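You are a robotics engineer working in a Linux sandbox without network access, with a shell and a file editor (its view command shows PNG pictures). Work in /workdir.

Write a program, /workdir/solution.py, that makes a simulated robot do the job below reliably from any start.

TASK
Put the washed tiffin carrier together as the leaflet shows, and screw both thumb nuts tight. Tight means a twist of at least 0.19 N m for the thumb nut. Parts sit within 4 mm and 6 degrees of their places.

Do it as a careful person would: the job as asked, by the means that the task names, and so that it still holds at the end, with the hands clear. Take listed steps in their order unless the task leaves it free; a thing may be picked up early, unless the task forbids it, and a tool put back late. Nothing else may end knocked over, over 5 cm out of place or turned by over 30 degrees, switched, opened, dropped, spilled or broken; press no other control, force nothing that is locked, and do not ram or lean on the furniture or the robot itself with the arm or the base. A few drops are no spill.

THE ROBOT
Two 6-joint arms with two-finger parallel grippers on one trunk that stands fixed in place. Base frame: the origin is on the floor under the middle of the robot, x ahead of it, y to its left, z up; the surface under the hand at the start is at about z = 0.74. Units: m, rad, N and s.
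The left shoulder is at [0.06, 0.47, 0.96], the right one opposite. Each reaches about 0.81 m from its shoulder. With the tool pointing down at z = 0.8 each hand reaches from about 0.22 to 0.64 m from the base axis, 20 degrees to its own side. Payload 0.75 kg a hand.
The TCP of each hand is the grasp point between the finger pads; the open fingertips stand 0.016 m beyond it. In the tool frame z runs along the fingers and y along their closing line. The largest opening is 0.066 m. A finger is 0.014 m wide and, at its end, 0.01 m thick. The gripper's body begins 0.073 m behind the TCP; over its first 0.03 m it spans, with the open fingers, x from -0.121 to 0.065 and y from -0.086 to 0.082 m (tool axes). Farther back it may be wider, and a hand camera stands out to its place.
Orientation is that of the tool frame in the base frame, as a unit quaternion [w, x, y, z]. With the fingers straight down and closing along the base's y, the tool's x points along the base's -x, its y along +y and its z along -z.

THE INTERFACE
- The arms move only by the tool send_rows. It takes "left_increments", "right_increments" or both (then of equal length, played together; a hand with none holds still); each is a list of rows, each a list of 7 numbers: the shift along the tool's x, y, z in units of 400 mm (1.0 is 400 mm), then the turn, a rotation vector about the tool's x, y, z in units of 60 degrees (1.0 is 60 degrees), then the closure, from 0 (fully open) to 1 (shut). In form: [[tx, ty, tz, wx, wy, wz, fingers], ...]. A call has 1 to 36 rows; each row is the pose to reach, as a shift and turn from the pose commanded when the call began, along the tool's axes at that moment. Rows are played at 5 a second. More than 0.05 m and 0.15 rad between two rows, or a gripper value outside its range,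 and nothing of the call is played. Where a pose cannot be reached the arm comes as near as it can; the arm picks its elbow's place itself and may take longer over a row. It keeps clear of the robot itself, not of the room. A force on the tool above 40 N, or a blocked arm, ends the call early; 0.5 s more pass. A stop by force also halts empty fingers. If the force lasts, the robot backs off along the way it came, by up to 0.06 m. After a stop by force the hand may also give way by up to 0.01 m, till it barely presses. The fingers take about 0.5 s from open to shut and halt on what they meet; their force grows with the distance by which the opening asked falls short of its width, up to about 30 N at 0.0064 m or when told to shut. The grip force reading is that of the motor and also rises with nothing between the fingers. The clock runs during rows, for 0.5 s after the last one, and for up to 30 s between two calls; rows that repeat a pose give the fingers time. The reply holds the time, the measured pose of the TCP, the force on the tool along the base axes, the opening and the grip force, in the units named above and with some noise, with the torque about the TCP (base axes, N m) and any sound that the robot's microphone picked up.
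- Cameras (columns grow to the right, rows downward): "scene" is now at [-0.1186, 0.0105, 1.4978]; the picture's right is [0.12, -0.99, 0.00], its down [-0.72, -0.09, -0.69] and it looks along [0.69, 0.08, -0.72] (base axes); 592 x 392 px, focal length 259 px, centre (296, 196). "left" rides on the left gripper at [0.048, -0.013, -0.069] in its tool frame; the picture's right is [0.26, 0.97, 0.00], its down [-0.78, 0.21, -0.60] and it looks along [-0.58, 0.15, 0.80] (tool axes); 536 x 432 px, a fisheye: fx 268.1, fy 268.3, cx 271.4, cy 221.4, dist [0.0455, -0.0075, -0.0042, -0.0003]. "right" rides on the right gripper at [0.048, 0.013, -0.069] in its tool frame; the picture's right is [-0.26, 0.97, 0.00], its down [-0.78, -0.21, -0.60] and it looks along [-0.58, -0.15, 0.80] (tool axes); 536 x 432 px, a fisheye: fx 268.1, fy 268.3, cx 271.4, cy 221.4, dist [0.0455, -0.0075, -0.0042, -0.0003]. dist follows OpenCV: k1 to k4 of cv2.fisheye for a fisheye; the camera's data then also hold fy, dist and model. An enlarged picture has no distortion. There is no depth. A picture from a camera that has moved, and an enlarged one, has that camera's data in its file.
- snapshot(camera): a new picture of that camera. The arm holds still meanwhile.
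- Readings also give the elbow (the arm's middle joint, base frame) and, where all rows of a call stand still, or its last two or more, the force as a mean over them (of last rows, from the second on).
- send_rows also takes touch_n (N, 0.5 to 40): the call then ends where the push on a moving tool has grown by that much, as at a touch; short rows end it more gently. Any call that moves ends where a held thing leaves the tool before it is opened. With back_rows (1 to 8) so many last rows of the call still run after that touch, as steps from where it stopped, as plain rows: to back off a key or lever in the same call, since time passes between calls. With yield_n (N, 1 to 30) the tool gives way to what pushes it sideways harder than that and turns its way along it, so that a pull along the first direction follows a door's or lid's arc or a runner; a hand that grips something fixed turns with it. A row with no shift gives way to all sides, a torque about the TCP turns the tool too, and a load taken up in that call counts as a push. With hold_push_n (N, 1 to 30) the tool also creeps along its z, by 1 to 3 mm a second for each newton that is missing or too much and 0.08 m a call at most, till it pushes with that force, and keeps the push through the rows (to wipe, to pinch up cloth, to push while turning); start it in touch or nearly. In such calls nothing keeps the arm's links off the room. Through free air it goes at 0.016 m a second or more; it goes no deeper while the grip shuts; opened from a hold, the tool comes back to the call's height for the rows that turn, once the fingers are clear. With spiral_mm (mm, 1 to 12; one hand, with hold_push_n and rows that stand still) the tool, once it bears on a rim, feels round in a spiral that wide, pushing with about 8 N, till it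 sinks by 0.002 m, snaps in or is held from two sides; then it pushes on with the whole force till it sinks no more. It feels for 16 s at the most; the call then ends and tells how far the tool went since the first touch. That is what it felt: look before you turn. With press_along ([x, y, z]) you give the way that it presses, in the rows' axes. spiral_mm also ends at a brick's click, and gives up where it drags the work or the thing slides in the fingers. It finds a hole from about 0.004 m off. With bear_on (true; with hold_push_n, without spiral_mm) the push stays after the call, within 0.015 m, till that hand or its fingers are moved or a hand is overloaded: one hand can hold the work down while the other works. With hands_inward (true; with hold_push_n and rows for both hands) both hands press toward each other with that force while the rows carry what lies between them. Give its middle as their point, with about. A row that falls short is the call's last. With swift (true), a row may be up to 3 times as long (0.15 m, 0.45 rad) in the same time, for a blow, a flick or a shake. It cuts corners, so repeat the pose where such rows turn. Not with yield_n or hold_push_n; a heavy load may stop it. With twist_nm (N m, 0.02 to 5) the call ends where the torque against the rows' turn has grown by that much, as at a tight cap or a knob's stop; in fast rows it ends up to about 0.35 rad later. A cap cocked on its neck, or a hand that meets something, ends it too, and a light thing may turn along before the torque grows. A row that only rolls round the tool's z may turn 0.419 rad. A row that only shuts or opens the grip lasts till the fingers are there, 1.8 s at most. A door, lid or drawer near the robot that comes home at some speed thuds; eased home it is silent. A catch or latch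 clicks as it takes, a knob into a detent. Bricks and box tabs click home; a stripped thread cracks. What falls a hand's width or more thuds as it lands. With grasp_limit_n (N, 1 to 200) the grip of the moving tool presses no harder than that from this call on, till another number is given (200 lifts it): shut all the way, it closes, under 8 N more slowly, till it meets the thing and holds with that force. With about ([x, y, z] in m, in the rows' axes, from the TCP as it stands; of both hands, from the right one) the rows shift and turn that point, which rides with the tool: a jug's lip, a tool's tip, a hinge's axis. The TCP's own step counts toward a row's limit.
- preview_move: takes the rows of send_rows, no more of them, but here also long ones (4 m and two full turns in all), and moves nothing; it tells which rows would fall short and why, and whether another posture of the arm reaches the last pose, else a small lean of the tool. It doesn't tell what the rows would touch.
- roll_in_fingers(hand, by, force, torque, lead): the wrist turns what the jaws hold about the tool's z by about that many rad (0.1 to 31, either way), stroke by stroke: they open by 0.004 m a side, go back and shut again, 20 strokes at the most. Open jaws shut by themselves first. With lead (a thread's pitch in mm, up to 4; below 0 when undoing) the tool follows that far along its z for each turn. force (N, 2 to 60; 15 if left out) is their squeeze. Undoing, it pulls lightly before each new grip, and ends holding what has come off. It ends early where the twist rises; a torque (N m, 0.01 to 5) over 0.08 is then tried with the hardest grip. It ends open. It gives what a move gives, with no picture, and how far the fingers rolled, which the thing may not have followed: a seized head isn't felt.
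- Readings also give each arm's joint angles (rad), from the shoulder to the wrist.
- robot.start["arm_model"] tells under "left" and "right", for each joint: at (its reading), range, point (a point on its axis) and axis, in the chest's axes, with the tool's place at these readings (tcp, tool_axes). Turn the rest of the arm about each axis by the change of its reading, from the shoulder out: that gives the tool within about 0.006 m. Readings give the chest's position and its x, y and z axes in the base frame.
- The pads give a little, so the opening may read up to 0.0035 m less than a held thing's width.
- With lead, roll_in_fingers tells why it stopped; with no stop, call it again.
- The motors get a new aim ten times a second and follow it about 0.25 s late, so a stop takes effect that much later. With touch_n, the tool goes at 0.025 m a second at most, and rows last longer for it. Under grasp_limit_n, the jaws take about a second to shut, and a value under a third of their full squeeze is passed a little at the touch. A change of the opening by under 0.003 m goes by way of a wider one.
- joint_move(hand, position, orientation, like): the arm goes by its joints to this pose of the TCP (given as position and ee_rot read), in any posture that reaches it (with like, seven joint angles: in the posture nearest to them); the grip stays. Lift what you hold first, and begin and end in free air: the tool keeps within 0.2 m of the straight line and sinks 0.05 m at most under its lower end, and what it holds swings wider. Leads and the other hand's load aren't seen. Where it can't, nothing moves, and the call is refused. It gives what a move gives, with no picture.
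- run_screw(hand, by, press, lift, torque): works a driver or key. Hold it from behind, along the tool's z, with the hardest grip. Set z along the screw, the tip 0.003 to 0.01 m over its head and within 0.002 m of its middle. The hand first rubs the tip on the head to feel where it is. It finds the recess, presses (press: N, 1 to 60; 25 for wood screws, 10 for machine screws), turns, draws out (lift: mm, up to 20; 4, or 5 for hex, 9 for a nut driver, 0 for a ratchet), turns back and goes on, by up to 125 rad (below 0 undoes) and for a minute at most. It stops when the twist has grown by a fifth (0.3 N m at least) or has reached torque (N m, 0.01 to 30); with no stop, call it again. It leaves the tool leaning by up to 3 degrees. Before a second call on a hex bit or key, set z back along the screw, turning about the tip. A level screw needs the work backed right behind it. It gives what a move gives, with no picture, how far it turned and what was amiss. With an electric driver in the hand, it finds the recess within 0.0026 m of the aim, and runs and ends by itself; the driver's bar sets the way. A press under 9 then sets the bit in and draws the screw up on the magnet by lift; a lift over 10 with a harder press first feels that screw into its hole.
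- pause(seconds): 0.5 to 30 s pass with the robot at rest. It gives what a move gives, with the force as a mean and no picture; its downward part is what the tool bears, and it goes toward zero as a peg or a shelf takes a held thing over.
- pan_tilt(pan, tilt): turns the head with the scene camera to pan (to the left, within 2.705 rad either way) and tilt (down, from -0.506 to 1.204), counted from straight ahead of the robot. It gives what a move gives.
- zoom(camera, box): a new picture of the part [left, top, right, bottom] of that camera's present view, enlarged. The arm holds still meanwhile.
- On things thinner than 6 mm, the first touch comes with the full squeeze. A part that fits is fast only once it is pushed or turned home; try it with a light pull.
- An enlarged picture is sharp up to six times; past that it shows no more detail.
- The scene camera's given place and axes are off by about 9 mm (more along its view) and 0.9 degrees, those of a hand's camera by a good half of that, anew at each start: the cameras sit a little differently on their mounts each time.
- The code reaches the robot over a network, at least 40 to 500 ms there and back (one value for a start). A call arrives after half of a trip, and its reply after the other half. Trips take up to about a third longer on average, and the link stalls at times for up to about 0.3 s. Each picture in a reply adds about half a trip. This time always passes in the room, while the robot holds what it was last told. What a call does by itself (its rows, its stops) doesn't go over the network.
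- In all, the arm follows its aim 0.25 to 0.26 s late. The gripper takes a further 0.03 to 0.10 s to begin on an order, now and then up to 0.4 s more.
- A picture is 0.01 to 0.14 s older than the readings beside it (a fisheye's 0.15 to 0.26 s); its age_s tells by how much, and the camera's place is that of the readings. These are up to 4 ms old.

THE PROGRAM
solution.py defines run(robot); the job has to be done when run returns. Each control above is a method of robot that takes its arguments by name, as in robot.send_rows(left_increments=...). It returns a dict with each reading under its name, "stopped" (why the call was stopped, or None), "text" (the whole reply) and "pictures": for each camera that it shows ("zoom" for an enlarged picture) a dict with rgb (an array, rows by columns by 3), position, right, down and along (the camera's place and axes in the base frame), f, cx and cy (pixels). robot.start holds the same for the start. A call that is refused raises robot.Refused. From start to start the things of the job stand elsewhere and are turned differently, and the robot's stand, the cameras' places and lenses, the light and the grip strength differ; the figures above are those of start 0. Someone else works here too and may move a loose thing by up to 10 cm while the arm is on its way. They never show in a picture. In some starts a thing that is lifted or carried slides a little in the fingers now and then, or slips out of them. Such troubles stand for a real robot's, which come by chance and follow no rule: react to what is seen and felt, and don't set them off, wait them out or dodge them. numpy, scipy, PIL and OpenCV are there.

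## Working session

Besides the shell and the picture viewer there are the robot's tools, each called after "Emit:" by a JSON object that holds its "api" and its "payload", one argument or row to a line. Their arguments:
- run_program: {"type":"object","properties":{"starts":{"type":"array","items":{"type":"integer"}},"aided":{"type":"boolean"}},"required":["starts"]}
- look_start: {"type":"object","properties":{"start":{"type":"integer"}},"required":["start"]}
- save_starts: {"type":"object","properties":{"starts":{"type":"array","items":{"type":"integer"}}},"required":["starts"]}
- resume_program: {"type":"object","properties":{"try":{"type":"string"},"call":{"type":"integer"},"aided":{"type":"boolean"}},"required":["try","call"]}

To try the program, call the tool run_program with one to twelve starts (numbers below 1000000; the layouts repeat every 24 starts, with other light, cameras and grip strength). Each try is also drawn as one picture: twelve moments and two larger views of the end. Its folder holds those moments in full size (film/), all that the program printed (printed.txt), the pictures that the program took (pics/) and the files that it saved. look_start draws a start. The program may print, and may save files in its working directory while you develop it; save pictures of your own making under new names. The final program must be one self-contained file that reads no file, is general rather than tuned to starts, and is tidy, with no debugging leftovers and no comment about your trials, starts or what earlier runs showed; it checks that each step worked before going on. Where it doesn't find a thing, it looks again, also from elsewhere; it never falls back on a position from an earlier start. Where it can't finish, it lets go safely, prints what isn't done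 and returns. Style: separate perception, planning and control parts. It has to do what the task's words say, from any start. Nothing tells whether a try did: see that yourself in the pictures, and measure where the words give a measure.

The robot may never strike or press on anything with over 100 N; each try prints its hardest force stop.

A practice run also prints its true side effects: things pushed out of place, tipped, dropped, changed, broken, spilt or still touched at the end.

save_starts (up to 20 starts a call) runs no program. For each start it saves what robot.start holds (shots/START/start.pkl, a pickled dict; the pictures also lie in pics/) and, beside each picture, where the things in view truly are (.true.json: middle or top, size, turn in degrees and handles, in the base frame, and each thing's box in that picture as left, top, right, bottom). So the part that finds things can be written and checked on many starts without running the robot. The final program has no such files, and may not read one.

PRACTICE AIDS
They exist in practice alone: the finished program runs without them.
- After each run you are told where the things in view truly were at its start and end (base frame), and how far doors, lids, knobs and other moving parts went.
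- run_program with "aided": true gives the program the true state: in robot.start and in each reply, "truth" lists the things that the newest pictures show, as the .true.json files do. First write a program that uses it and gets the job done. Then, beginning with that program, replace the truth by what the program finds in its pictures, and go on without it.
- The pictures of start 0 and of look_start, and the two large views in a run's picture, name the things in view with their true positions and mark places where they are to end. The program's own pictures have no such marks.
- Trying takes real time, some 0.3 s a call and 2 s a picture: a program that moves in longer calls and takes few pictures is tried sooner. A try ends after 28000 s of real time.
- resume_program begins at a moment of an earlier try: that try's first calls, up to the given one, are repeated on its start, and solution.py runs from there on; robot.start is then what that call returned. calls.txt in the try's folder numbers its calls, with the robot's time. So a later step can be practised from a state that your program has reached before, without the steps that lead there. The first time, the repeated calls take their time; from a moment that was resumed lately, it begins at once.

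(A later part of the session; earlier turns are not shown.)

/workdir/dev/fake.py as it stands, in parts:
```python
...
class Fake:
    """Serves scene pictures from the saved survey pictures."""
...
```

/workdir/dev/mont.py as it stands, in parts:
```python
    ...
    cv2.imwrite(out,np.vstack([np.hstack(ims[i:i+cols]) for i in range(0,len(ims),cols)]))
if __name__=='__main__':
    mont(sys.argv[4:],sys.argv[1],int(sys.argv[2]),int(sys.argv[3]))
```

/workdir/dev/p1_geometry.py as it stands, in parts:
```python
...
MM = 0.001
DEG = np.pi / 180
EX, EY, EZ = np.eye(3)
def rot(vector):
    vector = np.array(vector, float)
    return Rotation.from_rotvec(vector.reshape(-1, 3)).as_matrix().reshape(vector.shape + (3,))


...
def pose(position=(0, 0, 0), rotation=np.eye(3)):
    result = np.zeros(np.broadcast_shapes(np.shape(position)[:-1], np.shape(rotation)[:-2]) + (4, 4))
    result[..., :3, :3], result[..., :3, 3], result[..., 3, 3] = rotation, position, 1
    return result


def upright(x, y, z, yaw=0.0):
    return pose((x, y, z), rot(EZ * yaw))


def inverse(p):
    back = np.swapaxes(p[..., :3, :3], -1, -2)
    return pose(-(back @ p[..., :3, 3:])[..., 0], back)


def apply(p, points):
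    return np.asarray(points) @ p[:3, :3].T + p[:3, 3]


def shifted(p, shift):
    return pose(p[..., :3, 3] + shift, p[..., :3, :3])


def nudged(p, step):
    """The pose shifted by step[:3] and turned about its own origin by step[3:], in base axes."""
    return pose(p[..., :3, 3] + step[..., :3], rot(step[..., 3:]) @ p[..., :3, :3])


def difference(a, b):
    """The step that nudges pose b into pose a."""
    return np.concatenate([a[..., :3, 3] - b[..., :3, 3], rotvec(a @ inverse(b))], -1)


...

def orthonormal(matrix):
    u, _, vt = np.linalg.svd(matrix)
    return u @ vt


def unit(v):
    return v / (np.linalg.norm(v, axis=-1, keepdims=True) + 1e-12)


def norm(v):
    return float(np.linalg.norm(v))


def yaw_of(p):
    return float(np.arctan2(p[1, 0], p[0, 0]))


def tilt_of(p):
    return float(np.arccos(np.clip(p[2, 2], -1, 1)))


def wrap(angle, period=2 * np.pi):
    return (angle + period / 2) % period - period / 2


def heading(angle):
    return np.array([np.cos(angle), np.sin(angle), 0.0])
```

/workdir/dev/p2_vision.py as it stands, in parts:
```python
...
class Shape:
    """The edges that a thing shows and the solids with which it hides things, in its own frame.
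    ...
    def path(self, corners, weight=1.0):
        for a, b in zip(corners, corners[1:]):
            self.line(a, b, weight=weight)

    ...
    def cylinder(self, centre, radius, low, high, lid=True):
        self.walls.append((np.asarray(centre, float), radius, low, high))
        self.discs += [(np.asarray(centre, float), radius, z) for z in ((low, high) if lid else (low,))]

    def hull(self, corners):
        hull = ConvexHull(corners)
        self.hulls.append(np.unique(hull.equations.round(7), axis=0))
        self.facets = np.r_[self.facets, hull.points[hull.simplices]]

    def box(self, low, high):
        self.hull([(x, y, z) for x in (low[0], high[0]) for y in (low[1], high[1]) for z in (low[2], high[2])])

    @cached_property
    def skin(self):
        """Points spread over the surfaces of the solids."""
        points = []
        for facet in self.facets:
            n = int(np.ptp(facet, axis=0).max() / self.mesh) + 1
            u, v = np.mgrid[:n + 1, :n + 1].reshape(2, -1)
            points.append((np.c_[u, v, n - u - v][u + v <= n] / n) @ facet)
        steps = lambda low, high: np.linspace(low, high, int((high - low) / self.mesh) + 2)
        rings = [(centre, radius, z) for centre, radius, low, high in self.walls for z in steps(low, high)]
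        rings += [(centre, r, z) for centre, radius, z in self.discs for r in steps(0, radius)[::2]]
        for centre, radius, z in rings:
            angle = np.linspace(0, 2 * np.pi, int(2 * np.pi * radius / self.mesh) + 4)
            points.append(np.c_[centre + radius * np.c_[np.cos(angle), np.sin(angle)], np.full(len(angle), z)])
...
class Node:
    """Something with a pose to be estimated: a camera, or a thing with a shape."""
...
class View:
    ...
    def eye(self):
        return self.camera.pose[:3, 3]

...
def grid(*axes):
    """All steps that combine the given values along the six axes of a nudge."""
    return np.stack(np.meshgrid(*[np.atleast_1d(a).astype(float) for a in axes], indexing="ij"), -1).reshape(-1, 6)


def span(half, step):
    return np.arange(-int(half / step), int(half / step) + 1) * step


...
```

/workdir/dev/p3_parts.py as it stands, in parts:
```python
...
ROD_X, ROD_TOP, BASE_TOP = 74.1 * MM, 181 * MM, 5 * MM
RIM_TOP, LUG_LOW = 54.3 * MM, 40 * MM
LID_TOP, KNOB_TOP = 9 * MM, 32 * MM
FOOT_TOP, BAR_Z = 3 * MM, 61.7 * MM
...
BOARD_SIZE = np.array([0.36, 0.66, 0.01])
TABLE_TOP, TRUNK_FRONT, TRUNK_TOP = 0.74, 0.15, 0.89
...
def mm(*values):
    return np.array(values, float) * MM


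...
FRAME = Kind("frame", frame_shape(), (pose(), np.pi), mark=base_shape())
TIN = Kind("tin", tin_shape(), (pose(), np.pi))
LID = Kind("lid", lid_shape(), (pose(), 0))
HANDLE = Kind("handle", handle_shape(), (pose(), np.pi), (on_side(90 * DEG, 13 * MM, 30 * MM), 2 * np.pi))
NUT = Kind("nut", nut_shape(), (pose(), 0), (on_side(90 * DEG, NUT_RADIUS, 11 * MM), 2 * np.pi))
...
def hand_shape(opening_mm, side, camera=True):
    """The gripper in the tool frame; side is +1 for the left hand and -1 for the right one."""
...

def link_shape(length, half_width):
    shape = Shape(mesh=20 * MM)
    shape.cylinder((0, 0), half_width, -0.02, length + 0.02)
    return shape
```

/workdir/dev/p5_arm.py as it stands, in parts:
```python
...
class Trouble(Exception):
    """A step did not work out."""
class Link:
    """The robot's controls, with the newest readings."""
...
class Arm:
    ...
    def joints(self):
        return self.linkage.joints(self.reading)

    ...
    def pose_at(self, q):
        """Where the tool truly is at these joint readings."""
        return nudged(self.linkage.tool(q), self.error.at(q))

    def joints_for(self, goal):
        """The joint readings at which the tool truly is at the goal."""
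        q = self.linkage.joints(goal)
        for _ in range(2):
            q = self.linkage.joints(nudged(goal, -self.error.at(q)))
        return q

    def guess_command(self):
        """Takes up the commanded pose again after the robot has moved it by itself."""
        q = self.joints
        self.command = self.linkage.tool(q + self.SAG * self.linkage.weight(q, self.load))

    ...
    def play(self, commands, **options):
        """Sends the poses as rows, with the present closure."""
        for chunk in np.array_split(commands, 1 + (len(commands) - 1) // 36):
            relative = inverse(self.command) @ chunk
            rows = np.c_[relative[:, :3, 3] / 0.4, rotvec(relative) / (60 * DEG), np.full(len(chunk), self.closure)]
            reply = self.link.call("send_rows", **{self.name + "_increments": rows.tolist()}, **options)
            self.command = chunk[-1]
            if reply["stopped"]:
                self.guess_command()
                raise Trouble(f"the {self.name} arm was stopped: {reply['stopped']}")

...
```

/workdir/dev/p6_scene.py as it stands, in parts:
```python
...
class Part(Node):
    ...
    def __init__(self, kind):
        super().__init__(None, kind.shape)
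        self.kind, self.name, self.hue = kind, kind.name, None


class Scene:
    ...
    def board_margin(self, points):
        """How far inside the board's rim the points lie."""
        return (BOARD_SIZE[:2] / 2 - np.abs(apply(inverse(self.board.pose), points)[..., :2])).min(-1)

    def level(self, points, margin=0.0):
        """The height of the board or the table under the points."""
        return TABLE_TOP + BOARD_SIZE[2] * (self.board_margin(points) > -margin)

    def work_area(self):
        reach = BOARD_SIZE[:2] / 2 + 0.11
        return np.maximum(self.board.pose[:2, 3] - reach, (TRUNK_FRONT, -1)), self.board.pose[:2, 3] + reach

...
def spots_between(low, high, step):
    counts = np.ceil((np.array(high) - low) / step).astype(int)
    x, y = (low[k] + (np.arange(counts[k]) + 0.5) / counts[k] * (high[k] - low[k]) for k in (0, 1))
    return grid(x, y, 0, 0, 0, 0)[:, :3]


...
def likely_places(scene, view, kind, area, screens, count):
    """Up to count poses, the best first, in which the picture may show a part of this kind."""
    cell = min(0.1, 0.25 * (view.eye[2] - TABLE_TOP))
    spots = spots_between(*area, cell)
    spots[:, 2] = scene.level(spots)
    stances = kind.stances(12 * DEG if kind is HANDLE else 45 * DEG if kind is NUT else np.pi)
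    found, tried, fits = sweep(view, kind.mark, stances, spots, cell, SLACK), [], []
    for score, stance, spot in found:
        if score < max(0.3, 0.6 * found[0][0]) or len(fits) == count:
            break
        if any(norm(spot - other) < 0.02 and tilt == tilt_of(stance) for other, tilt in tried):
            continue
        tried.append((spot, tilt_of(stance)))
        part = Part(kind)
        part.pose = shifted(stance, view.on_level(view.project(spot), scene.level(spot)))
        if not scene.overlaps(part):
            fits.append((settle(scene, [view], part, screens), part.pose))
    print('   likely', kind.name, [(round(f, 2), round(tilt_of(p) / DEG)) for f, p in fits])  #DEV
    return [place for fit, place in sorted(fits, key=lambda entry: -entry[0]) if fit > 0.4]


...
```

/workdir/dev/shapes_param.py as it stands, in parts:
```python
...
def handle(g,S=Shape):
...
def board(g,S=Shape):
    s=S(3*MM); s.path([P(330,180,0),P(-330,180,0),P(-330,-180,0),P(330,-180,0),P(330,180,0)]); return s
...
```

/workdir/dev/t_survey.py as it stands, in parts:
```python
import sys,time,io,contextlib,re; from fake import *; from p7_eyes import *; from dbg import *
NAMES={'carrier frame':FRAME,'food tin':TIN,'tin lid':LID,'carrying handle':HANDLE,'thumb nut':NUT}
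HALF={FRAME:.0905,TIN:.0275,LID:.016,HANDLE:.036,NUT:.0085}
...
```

```bash
cd /workdir/dev; python3 - <<'E'
s=open('p6_scene.py').read()
s=s.replace("max(0.3, 0.6 * found[0][0])","max(0.3, 0.5 * found[0][0])").replace("and tilt == tilt_of(stance)","and abs(tilt - tilt_of(stance)) < 0.1")
s=s.replace('''        self.kind, self.name, self.hue = kind, kind.name, None
''','''        self.kind, self.name, self.hue = kind, kind.name, None
        self.seat, self.seated = None, False        # its place in the frame's axes, and whether it is there
''')
s=s.replace('''    def work_area(self):''','''    def set_order(self, tins):
        """Gives each part its seat, with the tins in this order from the bottom up."""
        self.tins = tins
        for layer, part in enumerate([*tins, self.lid]):
            part.seat = pose(EZ * (BASE_TOP + layer * TIN_PITCH))
        self.handle.seat = shifted(self.lid.seat, EZ * LID_TOP)
        for nut, side in zip(self.nuts, (1, -1)):
            nut.seat = pose((side * ROD_X, 0, ROD_TOP))

    def work_area(self):''')
open('p6_scene.py','w').write(s)

s=open('p3_parts.py').read()
s=s.replace("RIM_TOP, LUG_LOW = 54.3 * MM, 40 * MM","RIM_TOP, LUG_LOW, TIN_PITCH = 54.3 * MM, 40 * MM, 50 * MM")
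s=s.replace('''def link_shape(length, half_width):
    shape = Shape(mesh=20 * MM)
    shape.cylinder((0, 0), half_width, -0.02, length + 0.02)
    return shape
''','''def link_shape():
    """The upper arm or the forearm, along z from the elbow."""
    shape = Shape(mesh=25 * MM)
    shape.cylinder((0, 0), 0.042, -0.03, 0.32)
    return shape


LINK = link_shape()
''')
open('p3_parts.py','w').write(s)

s=open('p2_vision.py').read()
s=s.replace('''    @cached_property
    def radius(self):''','''    @cached_property
    def corners(self):
        return np.unique(self.facets.reshape(-1, 3), axis=0)

    @cached_property
    def radius(self):''')
open('p2_vision.py','w').write(s)

s=open('p5_arm.py').read()
s=s.replace('''    def guess_command(self):''','''    def hand(self, opening=None):
        return hand_shape(round((self.opening if opening is None else opening) / MM), self.side)

    def solids(self, q=None, opening=None):
        """The hand, the forearm and the upper arm in the present posture or in another one."""
        q = self.joints if q is None else q
        elbow, wrist, _, axes = self.linkage.chain(q)
        links = [pose(elbow, axes_from(axes[1], unit(end - elbow))) for end in (wrist, self.linkage.shoulder)]
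        return [Node(self.pose_at(q), self.hand(opening))] + [Node(place, LINK) for place in links]

    def guess_command(self):''')
s=s.replace('''            self.command = chunk[-1]
''','''            self.command = chunk[-1]
            if self.held:
                self.held.pose = self.pose @ self.in_hand
''')
open('p5_arm.py','w').write(s)

s=open('p1_geometry.py').read()
s=s.replace('''def orthonormal(matrix):''','''def axes_from(y, z):
    return np.stack([np.cross(y, z), y, z], -1)


def orthonormal(matrix):''')
s+='''

def lever(arm):
    """Turns a nudge about one point into the same motion as a nudge about the point that lies at arm from it."""
    return np.block([[np.eye(3), np.cross(np.eye(3), arm).T], [np.zeros((3, 3)), np.eye(3)]])
'''
open('p1_geometry.py','w').write(s)
E
python3 - <<'E'
import sys; sys.path.insert(0,'/workdir/dev')
from p1_geometry import *
a=pose((.1,.2,.3),rot((.1,.2,.3))); b=shifted(a,(.05,-.02,.07)); st=np.array([1,2,3,4,-5,6])*1e-4
print(difference(nudged(a,st)@inverse(a)@b,b)*1e4, lever(b[:3,3]-a[:3,3])@st*1e4)
E
cat > p8_planner.py <<'E'
from p7_eyes import *  #DEV
from collections import namedtuple
from scipy.sparse.csgraph import dijkstra

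# ======================================================================================
# Planning: how to hold each part, where the frame should stand, and which way the arms go.
# ======================================================================================

DOWN = np.diag([-1.0, 1.0, -1.0])       # the fingers straight down
BACK_OFF, LIFT = 0.065, 0.04            # from where the hand comes to a part, and how far it first lifts it
Grasps = namedtuple("Grasps", "poses openings costs")
Transfer = namedtuple("Transfer", "arm grasp opening goal seats")


def pinches(contact, closing, leans, opening, cost=0.0, rolls=(0,)):
    """Grasps from above on one spot. They lean about the closing line and roll about the line across it."""
    found = []
    for lean in np.array(leans) * DEG:
        for roll in np.array(rolls) * DEG:
            rolled = rot(np.cross(closing, EZ) * roll)
            along = rolled @ rot(closing * lean) @ -EZ
            for sign in (1, -1):
                place = pose(contact - 6 * MM * along, axes_from(sign * rolled @ closing, along))
                found.append((place, opening, cost + 0.8 * lean ** 2 + roll ** 2))
    return found


@lru_cache(None)
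def grasps_for(kind):
    """The tool's poses in the part's frame, without those in which the open hand would touch the part."""
    leans, around = (0, 12, -12, 24, -24, 36, -36, 48, -48), np.arange(0, 180, 15) * DEG
    if kind is TIN:
        sets = [pinches(side * 59 * MM * heading(turn) + mm(0, 0, 37), heading(turn), leans, 28 * MM, 0.8 * np.cos(turn) ** 2)
                for turn in np.arange(60, 121, 15) * DEG for side in (1, -1)]
    elif kind is LID:
        sets = [pinches(mm(0, 0, 24.5), heading(turn), leans, 46 * MM) for turn in around[::2]]
    elif kind is NUT:
        sets = [pinches(mm(0, 0, 14.5), heading(turn), [0], 44 * MM) for turn in around[::2]]
        sets += [pinches(mm(0, 0, 13.5), heading(turn), [22, -22, 45, -45, 67, -67, 90, -90, 120, -120], 44 * MM, 0.2)
                 for turn in around[::2]]
    elif kind is HANDLE:
        sets = [pinches(EZ * BAR_Z, EY, leans[:7], 38 * MM, rolls=(0, 15, -15, 30, -30, 45, -45))]
        sets += [pinches(mm(35.3 * end, 4 * side, 25), EX, side * -np.arange(45, 136, 15), 20 * MM, 0.2)
                 for end in (1, -1) for side in (1, -1)]
    else:
        sets = [pinches(mm(end * 74.1, 0, 157), EX, leans, 32 * MM) for end in (1, -1)]
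    usable = [(place, opening, cost) for place, opening, cost in sum(sets, [])
              if hand_shape(round(opening / MM), 0).distance(apply(inverse(place), kind.shape.skin)) > 1.5 * MM]
    return Grasps(*map(np.array, zip(*usable)))


def backed_off(tool, distance=BACK_OFF):
    return tool @ pose(-EZ * distance)


def seat_poses(scene, part):
    """The poses, all equally good, in which the part sits in its place."""
    turns = np.arange(0, 360, 180 if part.kind in (TIN, HANDLE) else 15) * DEG
    return scene.frame.pose @ part.seat @ pose(rotation=rot(np.outer(turns, EZ)))


def entry_height(part):
    """How far over its seat a part is clear of the rods."""
    return ROD_TOP + 14 * MM - part.seat[2, 3]


class Obstacles:
    """Tells how much room things have among the given solids and over the table."""

    def __init__(self, scene, solids):
        self.scene = scene
        self.clouds = [apply(solid.pose, solid.shape.skin) for solid in solids]
        self.boxes = np.array([(cloud.min(0), cloud.max(0)) for cloud in self.clouds])

    def gap(self, things, enough=0.03, floor_bonus=0.0):
        least = enough
        for thing in things:
            skin = apply(thing.pose, thing.shape.skin)
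            low, high = skin.min(0) - enough, skin.max(0) + enough
            if low[2] < TABLE_TOP + BOARD_SIZE[2]:
                least = min(least, (skin[:, 2] - self.scene.level(skin, 2 * MM)).min() + floor_bonus)
            for k in np.flatnonzero((self.boxes[:, 0] < high).all(1) & (self.boxes[:, 1] > low).all(1)):
                near = self.clouds[k][((self.clouds[k] > low) & (self.clouds[k] < high)).all(1)]
                least = min(least, thing.shape.distance(apply(inverse(thing.pose), near)))
        return least


def reach_costs(arm, tools):
    """What it costs to bring the tool to each pose: more near the arm's limits, and infinite beyond them."""
    room = arm.linkage.room(arm.linkage.joints(tools))
    hopeful = (room > -0.3) & (tools[..., 2, 2] < -0.25)
    room[~hopeful] = -1
    if hopeful.any():
        room[hopeful] = arm.linkage.room(arm.joints_for(tools[hopeful]))
    return np.where(room > 0.12, 4 * np.maximum(0.6 - room, 0) ** 2, np.inf)


class Planner:
    def __init__(self, scene, arms):
        self.scene, self.arms = scene, arms

    def other(self, arm):
        return self.arms[arm is self.arms[0]]

    def route(self, arm, goal, margin=0.02):
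        """Postures that lead from the present one to the goal posture, clear of everything."""
        obstacles = Obstacles(self.scene, self.scene.solids(arm.held) + self.other(arm).solids())
        start = arm.joints

        def gap(q):
            things = arm.solids(q)
            return obstacles.gap(things + ([Node(things[0].pose @ arm.in_hand, arm.held.shape)] if arm.held else []), margin)

        stops = [start, goal]
        for q in (start, goal, (start + goal) / 2):
            tool = arm.linkage.tool(q)
            inward = -heading(q[0])
            stops += [arm.linkage.joints(shifted(tool, EZ * up + inward * back))
                      for up in (0.04, 0.08, 0.13, 0.19, 0.26) for back in (0, 0.05, 0.12)]
        stops = np.array(stops[:2] + [q for q in stops[2:] if arm.linkage.room(q) > 0.08 and gap(q) > 0.95 * margin])
        tools = arm.linkage.tool(stops)
        lengths = (np.linalg.norm(tools[:, None, :3, 3] - tools[:, :3, 3], axis=-1) +
                   0.08 * np.abs(stops[:, None] - stops).max(-1) + 0.02)
        end_gaps, cleared = np.array([gap(start), gap(goal)]), set()

        def is_clear(a, b):
            shares = np.linspace(0, 1, int(lengths[a, b] / 0.012) + 2)[1:-1]
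            for share in np.random.default_rng(0).permutation(shares):
                q = stops[a] + share * (stops[b] - stops[a])
                from_ends = np.linalg.norm(arm.linkage.tool(q)[:3, 3] - tools[:2, :3, 3], axis=1)
                if gap(q) < min(0.95 * margin, *(end_gaps - 2 * MM + 0.12 * from_ends)):
                    return False
            return True

        while True:
            distance, previous = dijkstra(lengths, indices=0, return_predecessors=True)
            if np.isinf(distance[1]):
                raise Trouble(f"there is no clear way for the {arm.name} arm")
            chain = [1]
            while chain[0]:
                chain.insert(0, previous[chain[0]])
            for leg in set(zip(chain, chain[1:])) - cleared:
                if not is_clear(*leg):
                    lengths[leg] = lengths[leg[::-1]] = np.inf
                    break
                cleared.add(leg)
            else:
                return stops[chain[1:]]

    def free_spots(self, part, count=5):
        """Places on the board where the part can be put down for a new grip, with room for a hand round it."""
        spots = spots_between((0.26, -0.36), (0.56, 0.36), 0.02)
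        spots = spots[self.scene.board_margin(spots) > (0.045 if part.kind is TIN else part.shape.radius + 0.005)]
        spots[:, 2] = self.scene.level(spots)
        cloud = np.concatenate([apply(solid.pose, solid.shape.skin[::3]) for solid in self.scene.solids(part)])
        keep_off = part.shape.radius + np.clip(cloud[:, 2] - TABLE_TOP - 0.04, 0, 0.06)
        room = np.array([(np.linalg.norm(cloud[:, :2] - spot[:2], axis=1) - keep_off).min() for spot in spots])
        reach = np.min([np.linalg.norm(spots[:, :2] - arm.linkage.shoulder[:2], axis=1) for arm in self.arms], 0)
        chosen = []
        for k in np.argsort(np.maximum(reach - 0.45, 0) - np.minimum(room, 0.06)):
            if room[k] > -0.01 and all(norm(spots[k] - other) > 0.1 for other in chosen):
                chosen.append(spots[k])
        return chosen[:count]

    def transfer(self, part, goals, seats, shunned=()):
        """The first transfer on the cheapest way of the part to any of the goals, directly or by way of the board."""
        grasps, stances = grasps_for(part.kind), part.kind.stances(30 * DEG)
        obstacles = Obstacles(self.scene, self.scene.solids(part))
        places = np.concatenate([[part.pose], goals])
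        lifts = np.r_[LIFT, np.full(len(goals), entry_height(part) if seats else LIFT)]
        costs, tested = self._hold_costs(grasps, places, lifts), set()
        if seats and part.kind is NUT:
            costs[:, 1:][~screwing_pose(self.scene, part, goals[:, None] @ grasps.poses) * np.ones((2, 1, 1), bool)] = np.inf
        for arm, grasp in shunned:
            costs[self.arms.index(arm), 0] += 1.0 * (np.abs(grasps.poses - grasp).max((1, 2)) < 1e-6)
        for stopovers in range(3):
            if stopovers == 1:
                extra = np.concatenate([np.zeros((0, 4, 4))] + [shifted(stances, spot) for spot in self.free_spots(part)])
                places, lifts = np.r_[places, extra], np.r_[lifts, np.full(len(extra), LIFT)]
                costs = np.concatenate([costs, self._hold_costs(grasps, extra, lifts[len(goals) + 1:])], 1)
            while legs := cheapest_legs(costs, len(goals), stopovers):
                for hold in {(arm, place, grasp) for arm, grasp, *ends in legs for place in ends} - tested:
                    arm, place, grasp = hold
                    tested.add(hold)
                    costs[hold] += self._crowding(self.arms[arm], obstacles, Node(places[place], part.shape), grasps.poses[grasp],
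                                                  grasps.openings[grasp], lifts[place], place > len(goals))
                if legs == cheapest_legs(costs, len(goals), stopovers):
                    arm, grasp, _, place = legs[0]
                    print('   plan', part.name, legs, [round(costs[a, p, g], 2) for a, g, *e in legs for p in e], len(tested))  #DEV
                    return Transfer(self.arms[arm], grasps.poses[grasp], grasps.openings[grasp], places[place],
                                    seats and not stopovers)
        raise Trouble(f"no hand can bring the {part.name} to its place")

    def _hold_costs(self, grasps, places, lifts):
        """By arm, place and grasp, as far as reach and the table allow."""
        tools = places[:, None] @ grasps.poses
        lowest = (tools[..., 2, :3] @ hand_shape(40, 0).corners.T).min(-1) + tools[..., 2, 3]
        usable = lowest > self.scene.level(tools[..., :3, 3]) + 0.8 * MM
        raised = shifted(tools, lifts[:, None, None] * EZ)
        costs = np.full((2,) + usable.shape, np.inf)
        for table, arm in zip(costs, self.arms):
            table[usable] = np.max([reach_costs(arm, poses[usable]) for poses in (tools, raised, backed_off(tools))], 0)
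        return costs + grasps.costs / 2 + 0.8 * (1 + tools[..., 2, 2])

    def _crowding(self, arm, obstacles, thing, grasp, opening, lift, is_stopover):
        """What it costs that the hand comes near other things as it takes the thing there or leaves it."""
        tool = thing.pose @ grasp
        tools = [backed_off(tool, share * BACK_OFF) for share in (0, 0.3, 0.6, 1)]
        tools += [shifted(tool, EZ * lift * share) for share in (0.25, 0.5, 0.75, 1)]
        gap = obstacles.gap([node for q in arm.joints_for(np.array(tools)) for node in arm.solids(q, opening)], 0.015, 0.015)
        if is_stopover:
            gap = min(gap, obstacles.gap([thing], 0.015, 1.0) - 5 * MM)
        return (0.015 - gap) * 60 if gap > 3 * MM else np.inf

    def stations(self):
        """Poses for the frame, the best first, in which a hand pointing straight down reaches each rod."""
        frame = self.scene.frame
        steps = grid(span(0.2, 0.0125), span(0.25, 0.0125), 0, 0, 0, span(90 * DEG, 10 * DEG))
        places = nudged(frame.pose, steps)
        costs = (steps.any(1) * 0.5 + 1.5 * np.linalg.norm(steps[:, :2], axis=1) + 0.25 * np.abs(steps[:, 5]) +
                 30 * np.maximum(0.05 - self.scene.board_margin(places[:, :3, 3]), 0))
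        wrist_distance = lambda points: [np.linalg.norm(points + EZ * arm.linkage.hand - arm.linkage.shoulder, axis=1)
                                         for arm in self.arms]
        for end in (1, -1):
            top = places[:, :3] @ (end * ROD_X, 0, ROD_TOP + 0.035, 1)
            costs += 40 * np.maximum(np.min(wrist_distance(top), 0) - 0.56, 0)
            costs[self.scene.board_margin(top) < 0.005] = np.inf
        costs += 10 * np.maximum(np.max(wrist_distance(places[:, :3, 3] + EZ * 0.2), 0) - 0.62, 0)
        costs += 10 * np.maximum(0.33 - places[:, 0, 3], 0)
        for part in self.scene.parts:
            if part is not frame and part.pose is not None:
                costs += 10 * np.maximum(0.15 - np.linalg.norm(places[:, :2, 3] - part.pose[:2, 3], axis=1), 0)
        obstacles = Obstacles(self.scene, self.scene.solids(frame))
        for k in np.argsort(costs)[:300]:
            if not steps[k].any() or obstacles.gap([Node(places[k], frame.shape)], floor_bonus=1.0) > 0.012:
                print('   station', steps[k].round(3), costs[k].round(2))  #DEV
                yield places[k]


def screwing_pose(scene, nut, tools):
    """Whether the tool points down the rod, with its camera's side toward the handle."""
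    inward = -np.sign(nut.seat[0, 3]) * scene.frame.pose[:3, 0]
    return (tools[..., 2, 2] < -0.995) & (tools[..., :3, 0] @ inward > 0.99)


def cheapest_legs(costs, goals, stopovers):
    """Legs (arm, grasp, from, to) from place 0 to one of the next goals places, through so many of the rest."""
    def link(first, second):
        total = costs[:, first][:, :, None] + costs[:, second][:, None]
        return np.moveaxis(total, 0, 2).reshape(len(first), len(second), -1)

    ends, rest = np.arange(1, goals + 1), np.arange(goals + 1, costs.shape[1])
    layers = [np.array([0])] + [rest] * stopovers + [ends]
    if stopovers == 2:
        layers[1] = rest[np.argsort(link([0], rest).min(-1)[0])[:25]]
    if stopovers and not len(rest):
        return []
    totals, trails = np.zeros(1), [[]]
    for first, second in zip(layers, layers[1:]):
        links = link(first, second)
        through = totals[:, None] + links.min(-1)
        trails = [trails[i] + [(*divmod(int(links[i, j].argmin()), costs.shape[2]), int(first[i]), int(second[j]))]
                  for j, i in enumerate(through.argmin(0))]
        totals = through.min(0)
    return trails[totals.argmin()] if np.isfinite(totals.min()) else []
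E
cat > t_plan.py <<'E'
import sys,time; from fake import *; from p8_planner import *; from dbg import *
NAMES={'carrier frame':FRAME,'food tin':TIN,'tin lid':LID,'carrying handle':HANDLE,'thumb nut':NUT}
def truth_scene(s):
    R=Fake(s); S=Scene(); T={str(t['centre']):t for t in R.truth}
    T=list(R.D['truth']); T+=[t for t in R.truth if all(norm(np.subtract(t['centre'],u['centre']))>0.01 for u in T)]
    for t in T:
        c=np.array(t['centre'],float); yaw=t.get('yaw',0)*DEG
        if 'board' in t['name']: S.board.pose=upright(c[0],c[1],0.75,wrap(yaw,np.pi/2))
        if 'leaflet' in t['name']: S.leaflet.pose=upright(c[0],c[1],0.74,0)
        k=NAMES.get(t['name'])
        if k is None: continue
        p=[p for p in S.parts if p.kind is k and p.pose is None][0]; Rm=rot(EZ*yaw)
        if t['tilt']>5: Rm=rot(EY*t['tilt']*DEG*(1 if k is HANDLE else -1))@Rm
        p.pose=pose(c-Rm[:,2]*t['size'][2]/2,Rm)
    if S.leaflet.pose is None: S.leaflet.pose=upright(0.78,S.board.pose[1,3],0.74)
    S.set_order(S.tins); return R,S
if __name__=='__main__':
  print({k.name:len(grasps_for(k).poses) for k in (FRAME,TIN,LID,HANDLE,NUT)})
  for s in map(int,sys.argv[1:]):
    R,S=truth_scene(s); L=Link(R); arms=[Arm(L,h) for h in ('left','right')]; P=Planner(S,arms); t=time.time()
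    print('start',s,S.frame.pose[:2,3],round(yaw_of(S.frame.pose)/DEG)); st=next(P.stations())
    if norm(difference(st,S.frame.pose))>0: P.transfer(S.frame,st[None],False); S.frame.pose=st
    for p in [*S.tins,S.lid,S.handle,*S.nuts]:
        if p.pose is None: continue
        try:
            for _ in range(4):
                tr=P.transfer(p,seat_poses(S,p),True); p.pose=tr.goal
                if tr.seats: break
        except Trouble as e: print('   FAIL',e); p.pose=seat_poses(S,p)[0]
    print('   time %.1f'%(time.time()-t))
E
export OMP_NUM_THREADS=1; python3 t_plan.py 0 15 2>&1 | sed 's/np.float64//g'
```

```text
[ 0.76995153  2.019897    3.16994648  4.         -5.          6.        ] [ 0.77  2.02  3.17  4.   -5.    6.  ]
{'frame': 36, 'tin': 128, 'lid': 108, 'handle': 138, 'nut': 132}
start 0 [0.379 0.065] -90
   station [-0.025 -0.038  0.     0.     0.     0.   ] 0.57
   plan frame [(0, 18, 0, 1)] [(0.0), (0.0)] 2
   plan tin [(1, 55, 0, 2)] [(0.15), (0.1)] 2
   plan tin [(0, 52, 0, 2)] [(0.03), (0.0)] 2
   plan tin [(0, 52, 0, 2)] [(0.0), (0.0)] 2
   plan lid [(1, 94, 0, 7)] [(0.04), (0.22)] 2
   plan handle [(0, 56, 0, 1)] [(0.51), (0.14)] 10
   plan nut [(1, 11, 0, 9)] [(0.21), (0.19)] 20
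   plan nut [(0, 3, 0, 5)] [(0.55), (0.0)] 20
   time 6.7
start 15 [ 0.37  -0.108] 167
   station [0. 0. 0. 0. 0. 0.] 0.67
   plan tin [(1, 51, 0, 1)] [(0.0), (0.0)] 2
   plan tin [(0, 23, 0, 1)] [(0.57), (0.89)] 10
   plan tin [(0, 74, 0, 1)] [(0.37), (0.69)] 2
   plan lid [(1, 23, 0, 15)] [(0.04), (0.04)] 2
   FAIL no hand can bring the handle to its place
   FAIL no hand can bring the nut to its place
   plan nut [(1, 7, 0, 1)] [(0.19), (0.18)] 4
   time 6.1
```

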